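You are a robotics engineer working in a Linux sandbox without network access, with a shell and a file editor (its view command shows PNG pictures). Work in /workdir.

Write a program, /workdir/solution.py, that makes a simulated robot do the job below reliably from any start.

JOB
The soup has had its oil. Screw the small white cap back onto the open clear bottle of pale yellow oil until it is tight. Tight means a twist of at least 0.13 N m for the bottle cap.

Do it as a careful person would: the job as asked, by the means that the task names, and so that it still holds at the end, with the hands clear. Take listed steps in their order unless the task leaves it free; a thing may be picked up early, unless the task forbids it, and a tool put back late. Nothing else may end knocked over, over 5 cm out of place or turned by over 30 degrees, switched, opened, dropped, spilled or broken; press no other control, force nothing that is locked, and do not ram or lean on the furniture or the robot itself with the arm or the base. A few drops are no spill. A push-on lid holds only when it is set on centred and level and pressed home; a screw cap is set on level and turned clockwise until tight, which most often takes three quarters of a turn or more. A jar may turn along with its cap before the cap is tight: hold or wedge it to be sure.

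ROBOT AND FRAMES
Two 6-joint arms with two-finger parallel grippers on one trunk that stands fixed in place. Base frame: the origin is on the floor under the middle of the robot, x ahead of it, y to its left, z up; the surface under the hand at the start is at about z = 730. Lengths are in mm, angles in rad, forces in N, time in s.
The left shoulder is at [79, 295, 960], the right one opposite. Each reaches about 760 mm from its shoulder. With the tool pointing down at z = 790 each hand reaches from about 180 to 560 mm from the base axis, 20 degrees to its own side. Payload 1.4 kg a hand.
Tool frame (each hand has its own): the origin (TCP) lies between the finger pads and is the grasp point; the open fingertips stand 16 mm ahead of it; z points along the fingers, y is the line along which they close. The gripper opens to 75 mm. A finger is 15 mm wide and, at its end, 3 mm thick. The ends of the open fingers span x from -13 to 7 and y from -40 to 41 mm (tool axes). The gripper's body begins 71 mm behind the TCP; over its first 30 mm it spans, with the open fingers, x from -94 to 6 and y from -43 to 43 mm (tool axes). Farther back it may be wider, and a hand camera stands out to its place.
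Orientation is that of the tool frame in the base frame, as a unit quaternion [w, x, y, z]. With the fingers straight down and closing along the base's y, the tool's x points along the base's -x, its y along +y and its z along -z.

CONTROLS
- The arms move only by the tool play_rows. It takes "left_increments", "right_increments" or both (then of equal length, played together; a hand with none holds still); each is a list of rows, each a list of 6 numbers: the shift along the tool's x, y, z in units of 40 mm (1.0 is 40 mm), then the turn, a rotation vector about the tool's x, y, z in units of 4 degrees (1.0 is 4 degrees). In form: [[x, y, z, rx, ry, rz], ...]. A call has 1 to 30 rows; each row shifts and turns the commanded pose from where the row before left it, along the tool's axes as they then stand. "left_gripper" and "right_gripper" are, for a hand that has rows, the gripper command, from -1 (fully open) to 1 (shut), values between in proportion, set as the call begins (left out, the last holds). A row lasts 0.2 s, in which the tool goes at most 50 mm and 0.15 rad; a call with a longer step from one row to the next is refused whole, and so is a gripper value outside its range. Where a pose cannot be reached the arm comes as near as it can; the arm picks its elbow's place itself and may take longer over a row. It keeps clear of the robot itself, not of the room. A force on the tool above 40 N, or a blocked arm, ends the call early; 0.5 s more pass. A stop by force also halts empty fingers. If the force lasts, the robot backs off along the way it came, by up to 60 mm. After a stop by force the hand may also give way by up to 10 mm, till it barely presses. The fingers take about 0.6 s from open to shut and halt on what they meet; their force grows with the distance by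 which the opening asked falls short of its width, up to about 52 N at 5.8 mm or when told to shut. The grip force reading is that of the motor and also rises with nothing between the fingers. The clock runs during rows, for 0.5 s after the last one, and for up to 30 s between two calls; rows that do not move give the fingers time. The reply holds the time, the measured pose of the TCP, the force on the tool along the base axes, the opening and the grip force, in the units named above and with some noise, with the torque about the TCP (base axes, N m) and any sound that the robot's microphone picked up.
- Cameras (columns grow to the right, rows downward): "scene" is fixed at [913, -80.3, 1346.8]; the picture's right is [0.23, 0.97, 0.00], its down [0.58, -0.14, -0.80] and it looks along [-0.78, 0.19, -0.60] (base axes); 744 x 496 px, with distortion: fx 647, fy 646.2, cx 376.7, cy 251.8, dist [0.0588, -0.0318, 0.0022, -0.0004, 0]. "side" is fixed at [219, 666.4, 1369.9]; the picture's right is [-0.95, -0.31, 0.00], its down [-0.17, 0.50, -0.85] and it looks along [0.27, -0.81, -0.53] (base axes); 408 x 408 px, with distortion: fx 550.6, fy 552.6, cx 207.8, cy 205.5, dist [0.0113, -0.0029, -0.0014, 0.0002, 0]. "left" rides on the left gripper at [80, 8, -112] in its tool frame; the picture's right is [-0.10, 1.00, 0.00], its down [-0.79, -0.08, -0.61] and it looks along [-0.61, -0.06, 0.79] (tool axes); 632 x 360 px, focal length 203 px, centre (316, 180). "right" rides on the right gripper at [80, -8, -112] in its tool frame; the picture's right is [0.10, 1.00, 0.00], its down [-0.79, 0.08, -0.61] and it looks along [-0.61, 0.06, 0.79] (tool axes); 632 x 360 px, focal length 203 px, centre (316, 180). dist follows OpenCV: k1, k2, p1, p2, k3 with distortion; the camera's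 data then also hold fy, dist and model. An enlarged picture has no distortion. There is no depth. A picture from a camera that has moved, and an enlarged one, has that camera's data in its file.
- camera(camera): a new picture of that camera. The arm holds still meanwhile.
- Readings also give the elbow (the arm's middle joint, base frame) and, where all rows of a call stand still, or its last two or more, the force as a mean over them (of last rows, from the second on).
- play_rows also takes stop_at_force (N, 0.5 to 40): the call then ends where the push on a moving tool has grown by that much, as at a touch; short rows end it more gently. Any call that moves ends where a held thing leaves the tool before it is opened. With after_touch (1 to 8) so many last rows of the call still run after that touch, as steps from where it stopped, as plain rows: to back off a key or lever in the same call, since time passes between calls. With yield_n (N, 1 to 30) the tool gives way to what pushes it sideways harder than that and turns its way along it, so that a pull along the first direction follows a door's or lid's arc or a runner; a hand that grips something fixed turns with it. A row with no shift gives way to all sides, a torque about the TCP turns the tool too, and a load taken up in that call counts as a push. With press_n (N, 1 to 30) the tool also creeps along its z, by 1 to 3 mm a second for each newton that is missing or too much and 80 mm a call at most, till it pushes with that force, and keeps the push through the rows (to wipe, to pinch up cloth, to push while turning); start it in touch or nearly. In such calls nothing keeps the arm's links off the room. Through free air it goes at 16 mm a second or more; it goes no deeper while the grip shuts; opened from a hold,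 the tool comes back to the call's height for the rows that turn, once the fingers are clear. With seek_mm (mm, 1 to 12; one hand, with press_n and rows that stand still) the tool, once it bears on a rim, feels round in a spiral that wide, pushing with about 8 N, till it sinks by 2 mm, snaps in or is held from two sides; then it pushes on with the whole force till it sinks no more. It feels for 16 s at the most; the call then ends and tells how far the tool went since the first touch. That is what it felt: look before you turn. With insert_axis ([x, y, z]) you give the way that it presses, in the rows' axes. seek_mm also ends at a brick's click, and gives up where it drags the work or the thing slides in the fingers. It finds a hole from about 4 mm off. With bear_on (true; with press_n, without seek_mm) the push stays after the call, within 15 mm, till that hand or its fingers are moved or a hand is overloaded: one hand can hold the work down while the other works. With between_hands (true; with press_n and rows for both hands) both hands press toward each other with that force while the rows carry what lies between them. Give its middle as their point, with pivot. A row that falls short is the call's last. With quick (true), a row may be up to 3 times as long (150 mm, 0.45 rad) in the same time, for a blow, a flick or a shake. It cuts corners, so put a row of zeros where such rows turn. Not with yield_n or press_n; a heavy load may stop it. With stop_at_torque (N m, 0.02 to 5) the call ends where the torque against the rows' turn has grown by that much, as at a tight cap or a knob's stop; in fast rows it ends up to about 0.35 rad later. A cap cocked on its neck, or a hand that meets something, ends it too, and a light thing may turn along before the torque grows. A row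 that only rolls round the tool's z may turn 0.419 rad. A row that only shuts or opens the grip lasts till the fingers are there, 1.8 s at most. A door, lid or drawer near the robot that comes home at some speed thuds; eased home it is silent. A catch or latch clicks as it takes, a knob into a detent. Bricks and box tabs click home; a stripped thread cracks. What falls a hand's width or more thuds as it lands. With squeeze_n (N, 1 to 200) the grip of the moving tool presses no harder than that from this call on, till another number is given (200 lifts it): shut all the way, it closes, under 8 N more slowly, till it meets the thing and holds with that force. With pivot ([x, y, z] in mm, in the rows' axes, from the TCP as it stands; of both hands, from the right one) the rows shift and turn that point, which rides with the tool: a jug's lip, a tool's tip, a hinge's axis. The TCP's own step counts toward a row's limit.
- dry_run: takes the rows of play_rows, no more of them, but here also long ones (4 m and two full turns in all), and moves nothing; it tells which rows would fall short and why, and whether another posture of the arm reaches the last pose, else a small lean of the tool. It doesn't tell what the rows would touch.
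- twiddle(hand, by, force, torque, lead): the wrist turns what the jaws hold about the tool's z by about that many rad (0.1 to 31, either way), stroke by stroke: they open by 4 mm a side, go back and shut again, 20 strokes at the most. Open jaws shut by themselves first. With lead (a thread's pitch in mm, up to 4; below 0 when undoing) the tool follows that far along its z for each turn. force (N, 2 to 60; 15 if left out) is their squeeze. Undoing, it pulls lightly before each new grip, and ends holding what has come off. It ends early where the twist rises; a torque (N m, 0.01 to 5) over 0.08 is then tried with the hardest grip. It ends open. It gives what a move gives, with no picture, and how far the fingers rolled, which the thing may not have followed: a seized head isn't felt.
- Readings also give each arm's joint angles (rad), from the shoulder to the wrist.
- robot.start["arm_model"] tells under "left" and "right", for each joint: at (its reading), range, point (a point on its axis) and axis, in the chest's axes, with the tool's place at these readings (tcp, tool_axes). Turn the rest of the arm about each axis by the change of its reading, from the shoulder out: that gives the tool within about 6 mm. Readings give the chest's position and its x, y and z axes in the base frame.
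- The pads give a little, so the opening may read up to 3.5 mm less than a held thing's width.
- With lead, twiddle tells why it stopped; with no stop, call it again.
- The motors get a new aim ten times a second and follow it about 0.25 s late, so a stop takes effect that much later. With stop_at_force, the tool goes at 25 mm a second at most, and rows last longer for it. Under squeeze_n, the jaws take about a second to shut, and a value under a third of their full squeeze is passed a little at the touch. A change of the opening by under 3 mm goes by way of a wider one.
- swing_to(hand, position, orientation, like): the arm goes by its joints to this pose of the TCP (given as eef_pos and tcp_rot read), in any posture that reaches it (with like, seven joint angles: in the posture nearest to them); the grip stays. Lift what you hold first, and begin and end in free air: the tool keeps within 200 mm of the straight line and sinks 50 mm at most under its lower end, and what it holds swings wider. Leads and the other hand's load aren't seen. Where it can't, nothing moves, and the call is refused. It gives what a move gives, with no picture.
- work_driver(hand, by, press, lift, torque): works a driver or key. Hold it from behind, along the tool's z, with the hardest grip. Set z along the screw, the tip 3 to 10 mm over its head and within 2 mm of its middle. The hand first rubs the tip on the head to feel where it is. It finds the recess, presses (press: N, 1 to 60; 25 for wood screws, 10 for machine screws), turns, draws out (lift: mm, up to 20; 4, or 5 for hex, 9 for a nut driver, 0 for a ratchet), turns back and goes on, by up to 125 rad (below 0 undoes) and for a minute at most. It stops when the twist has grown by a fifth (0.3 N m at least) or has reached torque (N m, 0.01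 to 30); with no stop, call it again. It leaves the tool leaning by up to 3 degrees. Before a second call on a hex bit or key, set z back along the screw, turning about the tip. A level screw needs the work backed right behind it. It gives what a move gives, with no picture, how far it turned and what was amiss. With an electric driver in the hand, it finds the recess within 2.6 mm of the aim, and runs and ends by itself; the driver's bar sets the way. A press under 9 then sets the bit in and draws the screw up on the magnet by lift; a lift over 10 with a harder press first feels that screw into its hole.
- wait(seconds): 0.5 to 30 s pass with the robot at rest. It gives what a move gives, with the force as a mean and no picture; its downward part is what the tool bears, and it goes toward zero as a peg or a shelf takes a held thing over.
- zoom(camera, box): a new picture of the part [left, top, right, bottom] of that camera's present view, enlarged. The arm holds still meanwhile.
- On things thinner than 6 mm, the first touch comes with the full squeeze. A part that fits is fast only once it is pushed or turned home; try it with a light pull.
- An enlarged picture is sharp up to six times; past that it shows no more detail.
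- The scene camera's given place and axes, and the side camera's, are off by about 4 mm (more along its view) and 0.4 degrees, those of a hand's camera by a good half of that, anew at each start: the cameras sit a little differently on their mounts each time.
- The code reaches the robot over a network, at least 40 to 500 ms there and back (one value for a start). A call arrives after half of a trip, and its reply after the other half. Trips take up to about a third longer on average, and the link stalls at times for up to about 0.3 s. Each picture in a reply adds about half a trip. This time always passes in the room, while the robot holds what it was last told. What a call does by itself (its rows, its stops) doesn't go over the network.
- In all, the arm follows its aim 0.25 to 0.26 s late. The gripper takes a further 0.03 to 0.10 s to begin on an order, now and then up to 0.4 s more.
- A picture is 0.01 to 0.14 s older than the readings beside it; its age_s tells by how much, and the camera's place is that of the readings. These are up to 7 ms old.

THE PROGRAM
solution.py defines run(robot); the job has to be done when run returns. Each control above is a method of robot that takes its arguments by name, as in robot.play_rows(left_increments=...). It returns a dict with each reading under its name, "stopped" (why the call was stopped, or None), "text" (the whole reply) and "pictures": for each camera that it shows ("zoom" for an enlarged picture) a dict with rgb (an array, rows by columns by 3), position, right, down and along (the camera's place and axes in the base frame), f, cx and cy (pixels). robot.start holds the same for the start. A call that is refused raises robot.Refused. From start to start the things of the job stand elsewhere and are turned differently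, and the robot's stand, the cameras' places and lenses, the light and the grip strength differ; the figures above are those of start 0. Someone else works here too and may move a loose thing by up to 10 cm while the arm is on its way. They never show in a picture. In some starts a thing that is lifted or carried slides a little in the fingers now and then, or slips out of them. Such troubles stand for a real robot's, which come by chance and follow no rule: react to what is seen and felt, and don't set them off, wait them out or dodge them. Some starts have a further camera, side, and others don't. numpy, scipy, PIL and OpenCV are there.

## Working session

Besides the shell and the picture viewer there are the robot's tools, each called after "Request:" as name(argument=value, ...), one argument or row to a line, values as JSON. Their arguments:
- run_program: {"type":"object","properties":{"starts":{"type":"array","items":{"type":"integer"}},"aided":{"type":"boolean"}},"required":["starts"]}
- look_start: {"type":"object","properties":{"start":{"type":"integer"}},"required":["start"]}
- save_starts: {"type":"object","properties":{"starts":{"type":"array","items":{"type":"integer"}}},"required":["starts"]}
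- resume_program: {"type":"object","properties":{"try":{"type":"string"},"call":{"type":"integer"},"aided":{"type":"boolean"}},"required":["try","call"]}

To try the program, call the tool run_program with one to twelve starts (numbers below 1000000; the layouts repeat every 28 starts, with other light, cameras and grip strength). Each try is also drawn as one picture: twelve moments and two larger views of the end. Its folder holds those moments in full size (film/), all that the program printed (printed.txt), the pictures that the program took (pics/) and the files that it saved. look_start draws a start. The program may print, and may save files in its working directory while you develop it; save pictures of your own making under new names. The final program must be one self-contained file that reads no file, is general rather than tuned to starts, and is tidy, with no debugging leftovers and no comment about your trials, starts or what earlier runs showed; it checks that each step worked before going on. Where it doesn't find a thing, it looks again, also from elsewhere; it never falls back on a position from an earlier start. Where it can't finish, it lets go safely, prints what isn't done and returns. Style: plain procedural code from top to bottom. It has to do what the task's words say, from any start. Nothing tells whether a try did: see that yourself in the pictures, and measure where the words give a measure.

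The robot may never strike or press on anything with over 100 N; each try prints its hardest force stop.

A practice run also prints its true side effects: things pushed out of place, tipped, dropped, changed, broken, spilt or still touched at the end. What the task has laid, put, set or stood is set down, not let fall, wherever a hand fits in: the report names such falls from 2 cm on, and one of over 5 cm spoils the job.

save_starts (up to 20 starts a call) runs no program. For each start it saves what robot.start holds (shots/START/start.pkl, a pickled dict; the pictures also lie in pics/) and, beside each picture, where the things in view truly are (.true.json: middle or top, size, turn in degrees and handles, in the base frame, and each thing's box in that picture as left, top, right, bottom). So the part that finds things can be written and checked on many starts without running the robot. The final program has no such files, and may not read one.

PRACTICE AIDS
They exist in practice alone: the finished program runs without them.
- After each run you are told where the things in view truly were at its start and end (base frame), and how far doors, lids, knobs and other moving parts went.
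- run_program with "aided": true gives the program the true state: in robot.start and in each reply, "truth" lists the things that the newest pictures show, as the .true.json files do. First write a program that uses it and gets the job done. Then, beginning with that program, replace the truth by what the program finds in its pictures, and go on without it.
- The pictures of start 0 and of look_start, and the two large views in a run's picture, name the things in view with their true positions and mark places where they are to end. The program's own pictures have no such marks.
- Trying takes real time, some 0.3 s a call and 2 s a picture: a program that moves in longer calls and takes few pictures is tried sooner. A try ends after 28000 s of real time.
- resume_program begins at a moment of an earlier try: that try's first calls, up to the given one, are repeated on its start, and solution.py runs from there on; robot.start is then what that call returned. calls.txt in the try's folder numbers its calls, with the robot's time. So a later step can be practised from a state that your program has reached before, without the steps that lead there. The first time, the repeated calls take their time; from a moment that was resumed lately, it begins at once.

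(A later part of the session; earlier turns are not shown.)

```bash
cd /workdir/dev; tail -n 100 ../runs/025_*/log.txt | grep -v "look_round\|find \|plan_hold.*10 -> h"
```

```text
==> ../runs/025_start10/log.txt <==
   #10 cap [587.   88.  744.8] -> [1.2 1.1 0.8] share 0.88
   #13 mouth [ 348. -104.  875.] -> [ 1.5  3.7 -0.1] share 0.89
 #13 t=38 hold_bottle 
  plan_hold  _ [ 349.5 -100.3  874.9] 10 -> None
  #13 t=38 bring_bottle_near  _
   plan_hold  _ [380.   40.  874.9] 20 -> None
   plan_hold  _ [400.   40.  874.9] 20 -> None
   plan_hold  _ [380.   60.  874.9] 20 -> None
   plan_hold  _ [400.   60.  874.9] 20 -> None
   plan_hold  _ [420.   60.  874.9] 20 -> None
   plan_hold  _ [380.   80.  874.9] 20 -> heading=59.99999999999999 stroke=[80.5 10.5]
   plan_carry  _ bottle [ 349.5 -100.3  874.9] [380.   80.  874.9] -> (<h46 t0> 14 20)
   #13 t=38 take  bottle [ 349.5 -100.3  874.9] <h46 t0>
    #18 mouth [ 349.5 -100.3  875. ] -> [-0.9 -2.  -0.6] share 1.00
    grip left 10 -> 28.2
    grip left 45 -> 21.2
   take -> [ 348.6 -102.3  874.4]
   #22 t=75 carry  [381.4  80.7 855. ]<h46 t0> 14
    loaded off [-0.7  1.2 -3.9] F [0.3, 1.5, -3.1] w 21.2
    loaded off [-0.8  1.5 -1.8] F [5.8, -5.0, -1.7] w 21.2
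    loaded off [-0.8  1.6 -2.8] F [-2.0, 0.2, -1.1] w 21.2
  #32 mouth [380.  80. 875.] -> [-2.4  0.5 -0.9] share 0.99
  plan_hold  _ [377.6  80.5 874.1] 5 -> heading=65.0 stroke=[80.4 15.4]
  grip right 10 -> 48.3
  grip right 200 -> 37.6
  #48 mouth [377.6  80.5 875. ] -> [ 6.3  0.1 -1. ] share 1.00
 #48 t=119 fetch_cap 
  plan_carry  _ cap [588.2  89.1 745.6] [500.  140.  745.6] -> (<h-32 t24> 14 20)
  #48 t=119 take  cap [588.2  89.1 745.6] <h-32 t24>
   #53 cap [588.2  89.1 744.8] -> [-1.  -0.2  0.6] share 0.86
   grip left 22 -> 28.4
  #56 TROUBLE in take the left hand missed the cap
 #56 t=142 free_left_hand 
  #64 cap [589.   91.  744.8] -> [-2.3 -0.9  0.6] share 0.96
 #64 t=153 fetch_cap 
  plan_carry  _ cap [586.7  90.1 745.4] [500.  140.  745.4] -> (<h-32 t24> 14 20)
  #64 t=153 take  cap [586.7  90.1 745.4] <h-32 t24>
   #69 cap [586.7  90.1 744.8] -> [1.6 1.4 0.7] share 0.83
   grip left 22 -> 25.2
  take -> [588.3  91.5 745.5]
  #75 t=179 carry  [496.4 142.1 749.4]<h-32 t24> 14
  #80 t=186 take  cap [500.  140.  745.4] <h-30 t0>
   #86 cap [500.  140.  744.8] -> [ 2.8 -0.1  0.5] share 0.90
   grip left 22 -> 25.0
   grip left 22 -> 24.7
  take -> [502.8 139.9 745.3]
 #93 t=208 seat_cap 
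  #95 cap [501.7 140.4 745.7] -> [ 4.9  0.5 -2.3] share 0.54
  cap_in_hand  left [1.5 0.  3.9] -> [-2.4  2.9  6.2]
  #100 cap [383.5  81.5 928.2] -> [ 0.3 -1.5  0.3] share 0.58
  cap_in_hand  left [-2.4  2.9  6.2] -> [-1.   2.3  5.9]
  #101 mouth [383.9  80.6 875. ] -> [-0.4  0.4 -0.9] share 0.88
  #106 !! the left tool went since the first touch: [0.6, 2.9, -9.7] stopped in row 3 (left hand): it sank and bears again, or is held from two sides; the commanded pose is now the measured one
 seat_cap -> [383.6  83.4 876.4]
 #106 t=246 tighten  [383.6  83.4 876.4]
  #112 stroke 65 [ 2.2 -0.3  6. ] [-0.7 -2.8  5.7] w 24.9 37.5 7/-0 5/1 9/-1 7/2 7/-0
  #121 stroke 65 [1.1 1.7 1.4] [ 2.6 -1.5  1. ] w 24.3 37.5 5/-2 8/9 7/-4 9/-3 11/2
  #130 stroke 65 [1.3 3.7 2.5] [ 3.7 -1.7  1.9] w 24.5 37.5 10/2 7/2 10/1 12/-2 9/1
  #144 stroke 65 [1.  2.2 2. ] [ 3.1 -1.1  1.2] w 24.4 37.5 0/-5 12/-2 8/3 10/-0 10/-2 11/-0 9/-2 10/3 10/2
  #159 stroke 65 [1.  1.7 2.1] [ 2.3 -1.7  1.5] w 24.6 37.5 9/4 12/-1 6/1 7/-1 6/-0 8/-8 10/3 20/6 20/10
  #166 stroke 11 [0.8 2.8 2.5] [1.3 2.3 1.7] w 24.3 37.5 27/12 31/16
 tighten -> 5.86
 #169 t=340 free_right_hand 
 #173 t=351 put_bottle_back 
  plan_carry  _ bottle [383.6  83.4 873.4] [ 348.6 -102.3  873.4] -> (<h56 t0> 14 20)
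  #173 t=351 take  bottle [383.6  83.4 873.4] <h56 t0>
   #178 cap [383.6  83.4 878. ] -> [-2.4 -3.6 -0.4] share 0.57
   grip left 10 -> 31.4
   grip left 45 -> 24.6
   grip left 10 -> 36.8
   grip left 45 -> 24.3
   grip left 10 -> 28.1
   grip left 45 -> 24.3
  take -> [381.1  79.8 877.6]
  #196 t=388 carry  [351.1 -97.8 865.6]<h56 t1> 14
   loaded off [-1.8  3.  -5.1] F [-4.2, 2.0, -4.2] w 24.3
   loaded off [ 0.2  4.4 -8.6] F [-5.4, 7.1, -2.3] w 24.3
   loaded off [0.8 3.5 2. ] F [-0.4, 0.3, 0.0] w 24.3
 end 207 408.5 real 1009

==> ../runs/025_start17/log.txt <==
   #10 cap [546.  141.  744.8] -> [-1.6 -0.   0.5] share 0.92
   #13 mouth [472. 131. 875.] -> [-1.7  1.  -0.8] share 1.00
 #13 t=39 hold_bottle 
  #16 mouth [470.3 132.  875. ] -> [-0.1 -0.1 -1. ] share 1.00
  plan_hold  _ [470.1 131.9 874. ] 5 -> heading=29.999999999999996 stroke=[ 47.7 -12.3]
  ncc [0.47]
 #24 TROUBLE in hold_bottle the bottle is not where it was
 #24 t=76 free_left_hand 
 #24 t=76 free_right_hand 
   #36 cap [544.  140.  744.8] -> [-0.9  0.5  0.3] share 0.93
   #39 mouth [470. 130. 875.] -> [-0.6  1.7 -0.8] share 0.94
 #39 t=113 hold_bottle 
  #42 mouth [469.4 131.7 875. ] -> [ 0.4 -0.2 -1.2] share 1.00
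  plan_hold  _ [469.8 131.5 873.8] 5 -> heading=29.999999999999996 stroke=[ 47.7 -12.3]
  ncc [0.47]
  ncc [0.47]
 #50 TROUBLE in hold_bottle the bottle is not where it was
 #50 t=149 free_left_hand 
 #50 t=149 free_right_hand 
   #62 cap [544.  139.  744.8] -> [-0.7  0.7  0.1] share 0.92
   #65 mouth [469. 130. 875.] -> [-0.1  1.4 -0.9] share 0.93
 #65 t=188 hold_bottle 
  #68 mouth [468.9 131.4 875. ] -> [-0.  -0.3 -1.2] share 0.93
  plan_hold  _ [468.9 131.1 873.8] 5 -> heading=29.999999999999996 stroke=[ 47.6 -12.4]
  ncc [0.44]
  ncc [0.46]
 #76 TROUBLE in hold_bottle the bottle is not where it was
 #76 t=225 free_left_hand 
 #76 t=225 free_right_hand 
   #88 cap [543.  139.  744.8] -> [-1.2  0.4 -0.2] share 0.96
   #91 mouth [468. 129. 875.] -> [-0.5  2.1 -0.8] share 0.76
 #91 t=264 hold_bottle 
  #94 mouth [467.5 131.1 875. ] -> [ 0.7 -0.4 -1.1] share 0.81
  plan_hold  _ [468.3 130.7 873.9] 5 -> heading=29.999999999999996 stroke=[ 47.5 -12.5]
  ncc [0.44]
  ncc [0.48]
 #102 TROUBLE in hold_bottle the bottle is not where it was
 TATE['robot'])
         ~~~~~~~~~~~~~~~~~~~~~~~~~~~~~~^^^^^^^^^^^^^^^^
  File "solution.py", line 1254, in run
    insist(world, hold_bottle, start_over)
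    ~~~~~~^^^^^^^^^^^^^^^^^^^^^^^^^^^^^^^^
  File "solution.py", line 1232, in insist
    return step(world)
  File "solution.py", line 1297, in g
    try: r = f(*a, **k)
             ~^^^^^^^^^
  File "solution.py", line 1085, in hold_bottle
    raise Trouble("the bottle is not where it was")
<run_path>.Trouble: the bottle is not where it was

 end 102 300.8 real 671

==> ../runs/025_start26/log.txt <==
   #10 cap [588.   92.  744.8] -> [-0.2  0.5  0.7] share 0.86
   #13 mouth [566. -32. 875.] -> [1.2 0.6 0. ] share 0.51
 #13 t=35 hold_bottle 
  plan_hold  _ [567.2 -31.4 875. ] 10 -> None
  #13 t=35 bring_bottle_near  _
   plan_hold  _ [420.  60. 875.] 20 -> heading=50.0 stroke=[71.3  1.3]
   plan_carry  _ bottle [567.2 -31.4 875. ] [420.  60. 875.] -> (<h-33 t40> 36 20)
   #13 t=35 take  bottle [567.2 -31.4 875. ] <h-33 t40>
    #18 mouth [567.2 -31.4 875. ] -> [ 0.5 -1.2  0.3] share 0.74
    grip left 10 -> 32.1
    grip left 45 -> 20.6
   take -> [567.7 -32.6 875.3]
   #22 t=69 carry  [418.4  57.4 857.7]<h-34 t40> 36
    loaded off [-0.4  0.9 -4.8] F [-3.8, 2.6, -4.8] w 20.6
    loaded off [-0.9  0.3 -1.8] F [5.1, -2.7, -1.1] w 20.6
    loaded off [-1.7  0.3 -2.9] F [0.1, 0.3, 0.1] w 20.6
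  #32 mouth [420.  60. 875.] -> [-2.3  1.2 -1.1] share 1.00
  plan_hold  _ [417.7  61.2 873.9] 5 -> heading=50.0 stroke=[71.3  1.3]
  grip right 10 -> 51.1
  grip right 200 -> 38.0
  #48 mouth [417.7  61.2 875. ] -> [ 4.3 -1.6 -1.1] share 1.00
 #48 t=111 fetch_cap 
  plan_carry  _ cap [587.8  92.5 745.5] [500.  140.  745.5] -> (<h-21 t24> 14 20)
  #48 t=111 take  cap [587.8  92.5 745.5] <h-21 t24>
   #53 cap [587.8  92.5 744.8] -> [-11.1   3.3  -0.2] share 0.33
  #53 TROUBLE in take the cap is not where it was
 #53 t=126 free_left_hand 
  #60 cap [587.   92.  744.8] -> [-0.4  0.   0.7] share 0.75
 #60 t=137 fetch_cap 
  plan_carry  _ cap [586.6  92.  745.5] [500.  140.  745.5] -> (<h-22 t24> 14 20)
  #60 t=137 take  cap [586.6  92.  745.5] <h-22 t24>
   #65 cap [586.6  92.  744.8] -> [-9.9  4.  -0. ] share 0.35
  #65 TROUBLE in take the cap is not where it was
 #65 t=152 free_left_hand 
  #72 cap [587.   92.  744.8] -> [-2.2 -0.8  0.7] share 0.81
 #72 t=162 fetch_cap 
  plan_carry  _ cap [584.8  91.2 745.5] [500.  140.  745.5] -> (<h-22 t24> 14 20)
  #72 t=162 take  cap [584.8  91.2 745.5] <h-22 t24>
   #77 cap [584.8  91.2 744.8] -> [-8.4  4.7 -0.2] share 0.32
  #77 TROUBLE in take the cap is not where it was
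 #77 t=177 free_left_hand 
  #84 cap [586.   92.  744.8] -> [0.2 0.1 0.6] share 0.75
 #84 t=188 fetch_cap 
  plan_carry  _ cap [586.2  92.1 745.4] [500.  140.  745.4] -> (<h-22 t24> 14 20)
  #84 t=188 take  cap [586.2  92.1 745.4] <h-22 t24>
   #89 cap [586.2  92.1 744.8] -> [-9.8  4.  -0.2] share 0.36
  #89 TROUBLE in take the cap is not where it was
            ~^^^^^^^^^
  File "solution.py", line 1121, in fetch_cap
    shift_thing(world, CAP, cap, place, tilted, lift)
    ~~~~~~~~~~~^^^^^^^^^^^^^^^^^^^^^^^^^^^^^^^^^^^^^^
  File "solution.py", line 1024, in shift_thing
    top = take(world, thing, top, axes)
  File "solution.py", line 1297, in g
    try: r = f(*a, **k)
             ~^^^^^^^^^
  File "solution.py", line 988, in take
    raise Trouble(f"the {thing['name']} is not where it was")
<run_path>.Trouble: the cap is not where it was

 end 89 202.9 real 608

==> ../runs/025_start27/log.txt <==
 few matches side 0
   #10 cap [588.   89.  744.8] -> [-2.1  1.8  0.8] share 0.89
   #13 mouth [402.  73. 875.] -> [-1.6  2.6 -0.6] share 1.00
 #13 t=38 hold_bottle 
  #16 mouth [400.4  75.6 875. ] -> [ 0.1 -1.2 -0.8] share 1.00
  plan_hold  _ [400.5  74.5 874.2] 5 -> heading=55.0 stroke=[76.5  6.5]
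  grip right 10 -> 51.1
  grip right 200 -> 35.8
  #32 mouth [400.5  74.5 875. ] -> [-1.1  0.7 -1. ] share 1.00
 #32 t=86 fetch_cap 
  plan_carry  _ cap [585.9  90.8 745.6] [500.  140.  745.6] -> (<h-22 t24> 14 20)
  #32 t=86 take  cap [585.9  90.8 745.6] <h-22 t24>
   #37 cap [585.9  90.8 744.8] -> [-1.9 -0.1  1.3] share 0.83
   grip left 22 -> 24.8
  take -> [584.   90.7 746.1]
  #40 t=110 carry  [495.4 140.7 751. ]<h-22 t24> 14
  #45 t=117 take  cap [500.  140.  745.6] <h-20 t0>
   #51 cap [500.  140.  744.8] -> [ 4.3 -0.5  0.6] share 0.93
   grip left 22 -> 24.9
  take -> [504.3 139.5 745.4]
 #58 t=139 seat_cap 
  #60 cap [504.1 139.4 745.4] -> [0.7 1.3 0.1] share 0.71
  cap_in_hand  left [ 1.2 -0.   3.5] -> [1.  1.5 3.3]
  #65 cap [399.8  75.5 931.2] -> [ 0.4  0.3 -0.3] share 0.62
  cap_in_hand  left [1.  1.5 3.3] -> [0.7 1.2 3.6]
  #66 mouth [399.4  75.2 875. ] -> [-0.5 -0.1 -1. ] share 1.00
  #71 !! the left tool went since the first touch: [-0.6, -0.5, 0.8]
  #72 !! stopped in row 2 (left hand): the force on the tool changed by as much as was asked; the commanded pose now lies on the row's line, as far along as the tool got
  #77 cap [395.8  78.3 925.8] -> [-0.4 -0.7  0.9] share 0.65
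  cap_in_hand  left [0.7 1.2 3.6] -> [1.4 1.4 2.7]
  #78 mouth [398.9  75.  875. ] -> [ 0.2 -0.4 -1.2] share 1.00
  settle left [ 1.  -0.9  1.7]
  #88 !! the left tool went since the first touch: [0.4, -1.8, -10.5] stopped in row 3 (left hand): it sank and bears again, or is held from two sides; the commanded pose is now the measured one
 seat_cap -> [397.4  75.3 877.6]
 #88 t=211 tighten  [397.4  75.3 877.6]
  #94 stroke 70 [1.6 1.1 2.7] [ 1.2 -1.7  1.2] w 24.9 35.6 6/-2 7/1 5/6 9/9 6/1
  #102 stroke 70 [1.9 1.9 0.8] [ 1.  -2.  -0.9] w 24.7 35.6 9/-1 10/2 4/-1 9/-2 12/-3
  #112 stroke 70 [1.5 0.3 3. ] [-0.3 -2.   1.9] w 24.9 35.6 11/-2 4/3 6/1 6/4 3/-0
  #128 stroke 66 [1.9 1.9 2.8] [ 2.2 -2.   1.5] w 24.5 35.6 5/-1 7/7 8/-1 8/-4 9/4 19/10 21/13 27/17 26/14 29/17 27/20 43/30
 tighten -> 4.82
 #131 t=278 free_right_hand 
 end 136 289.3 real 792
```

```bash
cd /workdir/dev; ls -la; wc -l p[0-8]*.py; cat p0* p1* p2* p3*
```

```text
total 276
drwxr-xr-x 2 agent agent  4096 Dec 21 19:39 .
drwxr-xr-x 9 agent agent  4096 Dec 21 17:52 ..
-rw-r--r-- 1 agent agent   413 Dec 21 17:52 cache.py
-rw-r--r-- 1 agent agent   307 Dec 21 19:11 cfg.py
-rw-r--r-- 1 agent agent  1426 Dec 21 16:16 common.py
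-rw-r--r-- 1 agent agent  1964 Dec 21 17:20 dbg.py
-rwxr-xr-x 1 agent agent    64 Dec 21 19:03 dev.sh
-rw-r--r-- 1 agent agent  1650 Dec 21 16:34 e1.py
-rw-r--r-- 1 agent agent  1854 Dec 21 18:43 e10.py
-rw-r--r-- 1 agent agent   722 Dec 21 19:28 e11.py
-rw-r--r-- 1 agent agent  3117 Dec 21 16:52 e2.py
-rw-r--r-- 1 agent agent   894 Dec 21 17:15 e3.py
-rw-r--r-- 1 agent agent   876 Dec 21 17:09 e4.py
-rw-r--r-- 1 agent agent   797 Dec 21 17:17 e5.py
-rw-r--r-- 1 agent agent  1526 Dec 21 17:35 e6.py
-rw-r--r-- 1 agent agent   701 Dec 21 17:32 e7.py
-rw-r--r-- 1 agent agent  2079 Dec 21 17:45 e8.py
-rw-r--r-- 1 agent agent  1212 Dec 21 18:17 e9.py
-rw-r--r-- 1 agent agent  1304 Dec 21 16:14 kin.py
-rwxr-xr-x 1 agent agent   139 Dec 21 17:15 last.sh
-rw-r--r-- 1 agent agent 56096 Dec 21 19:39 lib.py
-rwxr-xr-x 1 agent agent   106 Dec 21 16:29 mk.sh
-rw-r--r-- 1 agent agent  1556 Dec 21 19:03 p0_head.py
-rw-r--r-- 1 agent agent  1849 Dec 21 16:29 p1_cam.py
-rw-r--r-- 1 agent agent  4684 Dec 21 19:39 p2_arm.py
-rw-r--r-- 1 agent agent  9975 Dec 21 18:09 p3_survey.py
-rw-r--r-- 1 agent agent  5867 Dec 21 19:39 p4_move.py
-rw-r--r-- 1 agent agent  5905 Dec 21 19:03 p5_see.py
-rw-r--r-- 1 agent agent  6044 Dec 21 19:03 p6_find.py
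-rw-r--r-- 1 agent agent  5280 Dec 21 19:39 p7_plan.py
-rw-r--r-- 1 agent agent 14936 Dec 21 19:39 p8_job.py
-rw-r--r-- 1 agent agent   894 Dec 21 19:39 post.py
-rw-r--r-- 1 agent agent  2728 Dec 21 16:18 reg.py
-rw-r--r-- 1 agent agent   544 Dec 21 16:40 sv.py
-rw-r--r-- 1 agent agent   988 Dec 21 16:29 t1.py
-rw-r--r-- 1 agent agent   778 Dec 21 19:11 t10.py
-rw-r--r-- 1 agent agent  1471 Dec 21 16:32 t2.py
-rw-r--r-- 1 agent agent   826 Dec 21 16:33 t3.py
-rw-r--r-- 1 agent agent  1370 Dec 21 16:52 t4.py
-rw-r--r-- 1 agent agent   651 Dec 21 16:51 t5.py
-rw-r--r-- 1 agent agent   886 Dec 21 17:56 t6.py
-rw-r--r-- 1 agent agent   619 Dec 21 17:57 t7.py
-rw-r--r-- 1 agent agent  1221 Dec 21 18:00 t8.py
-rw-r--r-- 1 agent agent   777 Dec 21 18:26 t9.py
-rw-r--r-- 1 agent agent  4332 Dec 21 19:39 trace.py
   61 p0_head.py
   46 p1_cam.py
   99 p2_arm.py
  202 p3_survey.py
  145 p4_move.py
  123 p5_see.py
  121 p6_find.py
  102 p7_plan.py
  361 p8_job.py
 1260 total
"""Screw the small white cap onto the open oil bottle.

Lengths are in mm and angles in rad.  A pose is a 4x4 matrix in the base frame.
"""
import cv2
import numpy as np
from scipy import ndimage
from scipy.spatial.transform import Rotation

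TABLE = 730.0
UP = np.array([0.0, 0.0, 1.0])
DEG = np.pi / 180


class Trouble(Exception):
    """A step did not work; the text says what is not done."""


# ---------------------------------------------------------------- geometry

def rot(vector):
    return Rotation.from_rotvec(vector).as_matrix()


def rotvec(matrix):
    return Rotation.from_matrix(matrix).as_rotvec()


def frame(place, axes=np.eye(3)):
    pose = np.eye(4)
    pose[:3, :3], pose[:3, 3] = axes, place
    return pose


def apply(pose, points):
    return np.asarray(points, float) @ pose[:3, :3].T + pose[:3, 3]


def nudged(pose, step):
    """The pose shifted by step[:3] and turned about its own origin by step[3:], in base axes."""
    return frame(pose[:3, 3] + step[:3], rot(step[3:]) @ pose[:3, :3])


def gap(pose, goal):
    """The step that nudges pose onto goal."""
    return np.r_[goal[:3, 3] - pose[:3, 3], rotvec(goal[:3, :3] @ pose[:3, :3].T)]


def tool_axes(heading, tilt):
    """Fingers down, then raised by tilt toward heading; they close along a level line."""
    return rot(UP * heading) @ rot([0, -tilt, 0]) @ np.diag([-1.0, 1.0, -1.0])


def level(heading):
    return np.array([np.cos(heading), np.sin(heading), 0.0])


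def wrap(angle, period=2 * np.pi):
    return (angle + period / 2) % period - period / 2


# ---------------------------------------------------------------- cameras

def given_pose(picture):
    axes = np.c_[picture["right"], picture["down"], picture["along"]]
    return frame(picture["position"], Rotation.from_matrix(axes).as_matrix())


def project(view, points):
    """Pixel coordinates of base-frame points; far outside the picture for those behind it."""
    d = (np.asarray(points) - view["pose"][:3, 3]) @ view["pose"][:3, :3]
    depth = np.maximum(d[..., 2], 1e-3)
    x, y = d[..., 0] / depth, d[..., 1] / depth
    if view.get("dist") is not None:
        k1, k2, p1, p2, k3 = view["dist"]
        r2 = np.minimum(x * x + y * y, 1.0)
        scale = 1 + r2 * (k1 + r2 * (k2 + r2 * k3))
        x, y = (x * scale + 2 * p1 * x * y + p2 * (r2 + 2 * x * x),
                y * scale + 2 * p2 * x * y + p1 * (r2 + 2 * y * y))
    pixels = np.stack([view["f"] * x + view["cx"], view.get("fy", view["f"]) * y + view["cy"]], -1) - 0.5
    pixels[d[..., 2] < 1] = -1e4
    return np.clip(pixels, -1e4, 1e4).astype(np.float32)


def sample(view, image, points):
    """The image's values at a 2-D array of base-frame points, and which of them are in view."""
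    pixels = project(view, points)
    rows, columns = image.shape[:2]
    seen = (pixels.min(-1) > 0) & (pixels[..., 0] < columns - 1) & (pixels[..., 1] < rows - 1)
    return cv2.remap(image, pixels, None, cv2.INTER_LINEAR, borderMode=cv2.BORDER_REPLICATE), seen


def on_table(pose, rays):
    """Where rays, given in a camera's axes, meet the table."""
    rays = rays @ pose[:3, :3].T
    return pose[:3, 3] + rays * (TABLE - pose[2, 3]) / rays[:, 2:]


def blur(image, sigma):
    return cv2.GaussianBlur(image, (0, 0), sigma)


def grid(xs, ys, z):
    x, y = np.meshgrid(xs, ys, indexing="ij")
    return np.stack([x, y, np.full_like(x, z)], -1).astype(np.float32)


# ---------------------------------------------------------------- arms

JOINTS = [0, 1, 3, 4, 5, 6]
# Expected size of an arm's reading errors: six joint offsets, the tool's shift and turn on
# the wrist, and the shift of the whole arm.
ERROR_SIZE = np.r_[[0.5 * DEG] * 3, [1.5 * DEG] * 3, [8.0] * 3, [2.5 * DEG] * 3, [4.0] * 3]


def make_arm(start, hand):
    model, chest = start["arm_model"][hand], np.array(start["chest position"])
    axes = np.array(model["axis"])[JOINTS]
    arm = {"hand": hand, "at": np.array(model["at"])[JOINTS], "range": np.array(model["range"])[JOINTS],
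           "points": np.array(model["point"])[JOINTS] + chest,
           "axes": axes / np.linalg.norm(axes, axis=1, keepdims=True),
           "tool": frame(np.array(model["tcp"]) + chest,
                         Rotation.from_matrix(np.array(model["tool_axes"]).T).as_matrix()),
           "error": np.zeros(len(ERROR_SIZE)), "rest": np.zeros(6), "bears": 0.0}
    note_reading(arm, start)
    arm["aim"] = arm["read"]
    arm["camera"] = np.linalg.inv(arm["read"]) @ given_pose(start["pictures"][hand])
    return arm


def note_reading(arm, reply):
    hand = arm["hand"]
    axes = Rotation.from_quat(np.roll(reply[hand + "_tcp_rot"], -1)).as_matrix()
    arm["read"] = frame(reply[hand + "_eef_pos"], axes)
    arm["q"] = inverse(arm, arm["read"], np.array(reply[hand + "_joint angles"])[JOINTS])[0]
    arm["width"] = reply[hand + "_grip_width"]


def linkage(arm, q):
    """The tool's pose at these joint angles, and a point and the direction of each joint's axis."""
    chain, points, axes = np.eye(4), [], []
    for point, axis, turn in zip(arm["points"], arm["axes"], rot(arm["axes"] * (q - arm["at"])[:, None])):
        points.append(apply(chain, point))
        axes.append(chain[:3, :3] @ axis)
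        chain = chain @ frame(point - turn @ point, turn)
    return chain @ arm["tool"], np.array(points), np.array(axes)


def forward(arm, q):
    return linkage(arm, q)[0]


def inverse(arm, goal, q):
    """Joint angles near q for a pose as the motors read it, and how far they fall short."""
    weight = np.r_[1, 1, 1, 200, 200, 200]
    for _ in range(40):
        pose, points, axes = linkage(arm, q)
        miss = gap(pose, goal) * weight
        jacobian = np.c_[np.cross(axes, pose[:3, 3] - points), axes].T * weight[:, None]
        if np.linalg.norm(miss) < 0.02:
            break
        step = np.linalg.solve(jacobian.T @ jacobian + 50 * np.eye(6), jacobian.T @ miss)
        q = np.clip(q + step / max(1, np.abs(step).max() / 0.4), *arm["range"].T)
    return q, np.linalg.norm(miss)


def modelled(arm, q, read, error):
    """The tool's true pose, by the error model, where the motors read q and read."""
    pose = nudged(read, gap(forward(arm, q), forward(arm, q + error[:6])))
    return frame(error[12:]) @ pose @ frame(error[6:9], rot(error[9:12]))


def true_pose(arm):
    """The model's pose, plus what the hand's last picture showed beyond the model."""
    return nudged(modelled(arm, arm["q"], arm["read"], arm["error"]), arm["rest"])


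def joints_for(arm, goal, q):
    """The joint readings near q at which the tool is truly at goal, and how far they fall short."""
    error = arm["error"]
    bare = frame(-error[12:]) @ nudged(goal, -arm["rest"]) @ np.linalg.inv(frame(error[6:9], rot(error[9:12])))
    q, short = inverse(arm, bare, q + error[:6])
    return q - error[:6], short


def hand_parts(arm, opening):
    """Points that fill each convex part of the hand, in the tool frame."""
    near, side = opening / 2, arm["camera"][1, 3]
    wide = max(45, near + 28)
    # Each part runs from one cross-section (x from, x to, y from, y to, z) to another.
    sections = [[(-94, 7, -wide, wide, -56), (-94, 7, -wide, wide, -90)],
                [(-75, -13, -31, 31, -90), (-75, -13, -31, 31, -136)],
                [(-120, -13, -33, 33, -136), (-120, -13, -33, 33, -200)],
                [(-85, 10, -40, 40, -200), (-85, 35, -40, 40, -310)],
                [(-13, 76, side - 12, side + 12, -120), (-13, 76, side - 12, side + 12, -136)],
                [(70, 100, side - 15, side + 15, -113), (70, 100, side - 15, side + 15, -137)]]
    for sign in (-1, 1):
        finger = [(front, 7, sign * near, sign * (near + thick), z)
                  for front, thick, z in ((-5, 3, 16), (-40, 16, -22), (-94, 28, -56))]
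        sections += [finger[:2], finger[1:]]
    a, b, c = np.mgrid[0:1:9j, 0:1:9j, 0:1:7j].reshape(3, -1, 1)
    first, last = np.array(sections, float).transpose(1, 2, 0)[:, :, None]
    x0, x1, y0, y1, z = first + c * (last - first)
    return np.stack([x0 + a * (x1 - x0), y0 + b * (y1 - y0), z], -1).transpose(1, 0, 2)


# ---------------------------------------------------------------- where the cameras truly are
# The tablecloth's print is matched between pictures.  One adjustment then gives the true pose
# of every picture and the errors of both arms.

CELL = 1.5
CLOTH = grid(np.arange(100, 900, CELL), np.arange(-600, 700, CELL), TABLE)
PATCH = 16
FIXED_SIZE = np.r_[[6.0] * 3, [0.4 * DEG] * 3]
REST_SIZE = np.r_[[1.0] * 3, [0.25 * DEG] * 3]


def cloth_print(view):
    """The picture's red pattern laid onto the table, and where whole patches of it are sharp."""
    rgb = view["rgb"].astype(np.float32)
    red, seen = sample(view, (rgb[..., 0] - rgb[..., 1]) / (rgb.sum(2) + 60), CLOTH)
    offset = CLOTH - view["pose"][:3, 3].astype(np.float32)
    seen &= (offset @ view["pose"][:3, 2]) ** 2 < 6 * view["f"] * (view["pose"][2, 3] - TABLE)
    pattern = (blur(red, 1) - blur(red, 6)) * seen
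    usable = cv2.erode(seen.astype(np.uint8), np.ones((2 * PATCH + 1,) * 2, np.uint8)) > 0
    usable &= cv2.blur(pattern ** 2, (2 * PATCH + 1,) * 2) > 0.005 ** 2
    return {"pattern": pattern, "usable": usable, "pose": view["pose"]}


def mosaic(views):
    """One print made of those of all pictures whose pose is known."""
    prints = [cloth_print(view) for view in views if view["arm"] is None or view["matches"]][:4]
    weights = [blur(one["usable"].astype(np.float32), 10) + 1e-4 for one in prints]
    return {"pattern": sum(one["pattern"] * weight for one, weight in zip(prints, weights)) / sum(weights),
            "usable": np.any([one["usable"] for one in prints], axis=0)}


def match_prints(new, old, reach):
    """Table points of the new print, and the points of the old one that look the same."""
    m = int(reach / CELL)
    edge, here, there = PATCH + m, [], []
    cells = np.argwhere((new["usable"] & old["usable"])[edge:-edge:16, edge:-edge:16]) * 16 + edge
    for i, j in cells:
        score = cv2.matchTemplate(old["pattern"][i - edge:i + edge + 1, j - edge:j + edge + 1],
                                  new["pattern"][i - PATCH:i + PATCH + 1, j - PATCH:j + PATCH + 1],
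                                  cv2.TM_CCOEFF_NORMED)
        peaks = (score > 0.72) & (score == cv2.dilate(score, np.ones((5, 5), np.uint8)))
        for a, b in np.argwhere(peaks[1:-1, 1:-1]) + 1:
            low, high = score[[a - 1, a], [b, b - 1]], score[[a + 1, a], [b, b + 1]]
            shift = np.array([a, b]) - m + 0.5 * (low - high) / (low + high - 2 * score[a, b] - 1e-6)
            here.append(CLOTH[i, j])
            there.append(CLOTH[i, j] + CELL * np.r_[shift, 0])
    return np.array(here, float).reshape(-1, 3), np.array(there, float).reshape(-1, 3)


def table_jacobian(pose, points):
    """How the table points that a camera sees move when the camera is nudged."""
    rays = points - pose[:3, 3]
    motion = np.concatenate([np.broadcast_to(np.eye(3), (len(rays), 3, 3)),
                             np.cross(np.eye(3), rays[:, None]).transpose(0, 2, 1)], 2)
    return (motion - rays[:, :, None] / rays[:, 2, None, None] * motion[:, 2:])[:, :2]


def rays_to(pose, points):
    return (points - pose[:3, 3]) @ pose[:3, :3]


def agreeing(here, there, tolerance):
    if len(here) < 12:
        return np.zeros(len(here), bool)
    chosen = cv2.findHomography(here[:, :2], there[:, :2], cv2.RANSAC, tolerance)[1].ravel() > 0
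    return chosen & (chosen.sum() >= 10)


def rough_pose(view, old, anchor):
    """The pose that fits the old print and moves the anchor least: the print repeats."""
    here, there = match_prints(cloth_print(view), old, 60)
    best, least = view["pose"], 45.0
    for _ in range(6):
        chosen = agreeing(here, there, 3.0)
        if not chosen.any():
            break
        pose, rays = view["pose"], rays_to(view["pose"], here[chosen])
        for _ in range(4):
            points = on_table(pose, rays)
            rows = np.vstack([table_jacobian(pose, points).reshape(-1, 6), np.diag([0.1] * 3 + [10] * 3)])
            miss = np.r_[(there[chosen] - points)[:, :2].ravel(), np.zeros(6)]
            pose = nudged(pose, np.linalg.lstsq(rows, miss, rcond=None)[0])
        moved = np.linalg.norm(apply(pose @ np.linalg.inv(view["pose"]), anchor) - anchor)
        if moved < least:
            best, least = pose, moved
        here, there = here[~chosen], there[~chosen]
    return best


def expected_pose(view, error):
    arm = view["arm"]
    return modelled(arm, view["q"], view["read"], error) @ arm["camera"]


def adjust(world):
    """Least-squares poses of all pictures and errors of both arms."""
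    views, arms, count = world["views"], [world["left"], world["right"]], len(ERROR_SIZE)
    first = 6 * len(views)
    for _ in range(3):
        normal, pull = np.zeros((first + 2 * count,) * 2), np.zeros(first + 2 * count)

        def add(columns, rows, miss):
            normal[np.ix_(columns, columns)] += rows.T @ rows
            pull[columns] += rows.T @ miss

        for k, arm in enumerate(arms):
            add(first + k * count + np.arange(count), np.diag(1 / ERROR_SIZE), -arm["error"] / ERROR_SIZE)
        for k, view in enumerate(views):
            own = 6 * k + np.arange(6)
            if view["arm"] is None:
                add(own, np.diag(1 / FIXED_SIZE), gap(view["pose"], given_pose(view)) / FIXED_SIZE)
                continue
            error = view["arm"]["error"]
            expected = expected_pose(view, error)
            if "slope" not in view or k == len(views) - 1:
                view["slope"] = np.array([gap(expected, expected_pose(view, error + step)) / step.sum()
                                          for step in np.diag(0.01 * ERROR_SIZE)]).T
            columns = np.r_[own, first + (view["arm"] is arms[1]) * count + np.arange(count)]
            add(columns, np.c_[np.eye(6), -view["slope"]] / REST_SIZE[:, None],
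                gap(view["pose"], expected) / REST_SIZE)
        for a, rays_a, b, rays_b in world["links"]:
            here, there = on_table(views[a]["pose"], rays_a), on_table(views[b]["pose"], rays_b)
            miss = (there - here)[:, :2]
            spread = np.sqrt(1 + (miss ** 2).sum(1, keepdims=True) / (1 + 4 * np.median(miss ** 2)))
            rows = np.concatenate([table_jacobian(views[a]["pose"], here),
                                   -table_jacobian(views[b]["pose"], there)], 2)
            add(np.r_[6 * a + np.arange(6), 6 * b + np.arange(6)],
                (rows / spread[:, :, None]).reshape(-1, 12), (miss / spread).ravel())
        step = np.linalg.solve(normal, pull)
        for k, view in enumerate(views):
            view["pose"] = nudged(view["pose"], step[6 * k:6 * k + 6])
        for k, arm in enumerate(arms):
            arm["error"] = arm["error"] + step[first + k * count:first + (k + 1) * count]
    for view in views:
        if view["arm"] is not None:
            arm = view["arm"]
            arm["rest"] = gap(modelled(arm, view["q"], view["read"], arm["error"]),
                              view["pose"] @ np.linalg.inv(arm["camera"]))


def survey(world, name, picture):
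    """Adds a picture to the adjustment and returns it as a view with its true pose."""
    arm, views = world.get(name), world["views"]
    view = dict(picture, name=name, arm=arm, pose=given_pose(picture), matches=0)
    anchor = np.array([450.0, 0.0, TABLE])
    if arm is not None:
        view.update(q=arm["q"], read=arm["read"], pose=true_pose(arm) @ arm["camera"])
        anchor = true_pose(arm)[:3, 3]
    if views and not any(old["name"] == name and old["matches"] for old in views):
        view["pose"] = rough_pose(view, mosaic(views), anchor)
    partners = [k for k, old in enumerate(views) if "print" in old]
    views.append(view)
    links = world["links"]
    for reach in (20, 5):
        new, world["links"], view["matches"] = cloth_print(view), list(links), 0
        for k in partners:
            if np.abs(gap(views[k]["print"]["pose"], views[k]["pose"]) / REST_SIZE).max() > 1.5:
                views[k]["print"] = cloth_print(views[k])
            old = views[k]["print"]
            here, there = match_prints(new, old, reach)
            chosen = agreeing(here, there, 1.5)
            if chosen.any():
                world["links"].append((len(views) - 1, rays_to(new["pose"], here[chosen]),
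                                       k, rays_to(old["pose"], there[chosen])))
                view["matches"] += chosen.sum()
        adjust(world)
    view["print"] = cloth_print(view)
    for old in [old for old in views if old["name"] == name][1:-2]:
        old.pop("print", None)
    return view


def make_world(robot):
    start = robot.start
    world = {"robot": robot, "left": make_arm(start, "left"), "right": make_arm(start, "right"), "views": [], "links": []}
    world["cameras"] = [name for name in ("scene", "side", "right", "left") if name in start["pictures"]]
    for name in world["cameras"]:
        survey(world, name, start["pictures"][name])
    return world


def look(world, name):
    """A new picture with its true pose."""
    picture = world["robot"].camera(camera=name)["pictures"][name]
    if name in ("left", "right"):
        return survey(world, name, picture)
    return dict(next(view for view in world["views"] if view["name"] == name), rgb=picture["rgb"])


def close_up(world, view, point, radius):
    """An enlarged picture round a point, from a camera that has not moved since view."""
    u, v = project(view, np.array([point]))[0]
    rows, columns = view["rgb"].shape[:2]
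    half = np.clip(view["f"] * radius / ((point - view["pose"][:3, 3]) @ view["pose"][:3, 2]),
                   rows / 12, rows / 2)
    wide = half * columns / rows
    u, v = np.clip(u, wide, columns - wide), np.clip(v, half, rows - half)
    box = [int(u - wide), int(v - half), int(u + wide), int(v + half)]
    picture = world["robot"].zoom(camera=view["name"], box=box)["pictures"]["zoom"]
    return dict(picture, name=view["name"], pose=view["pose"])
```

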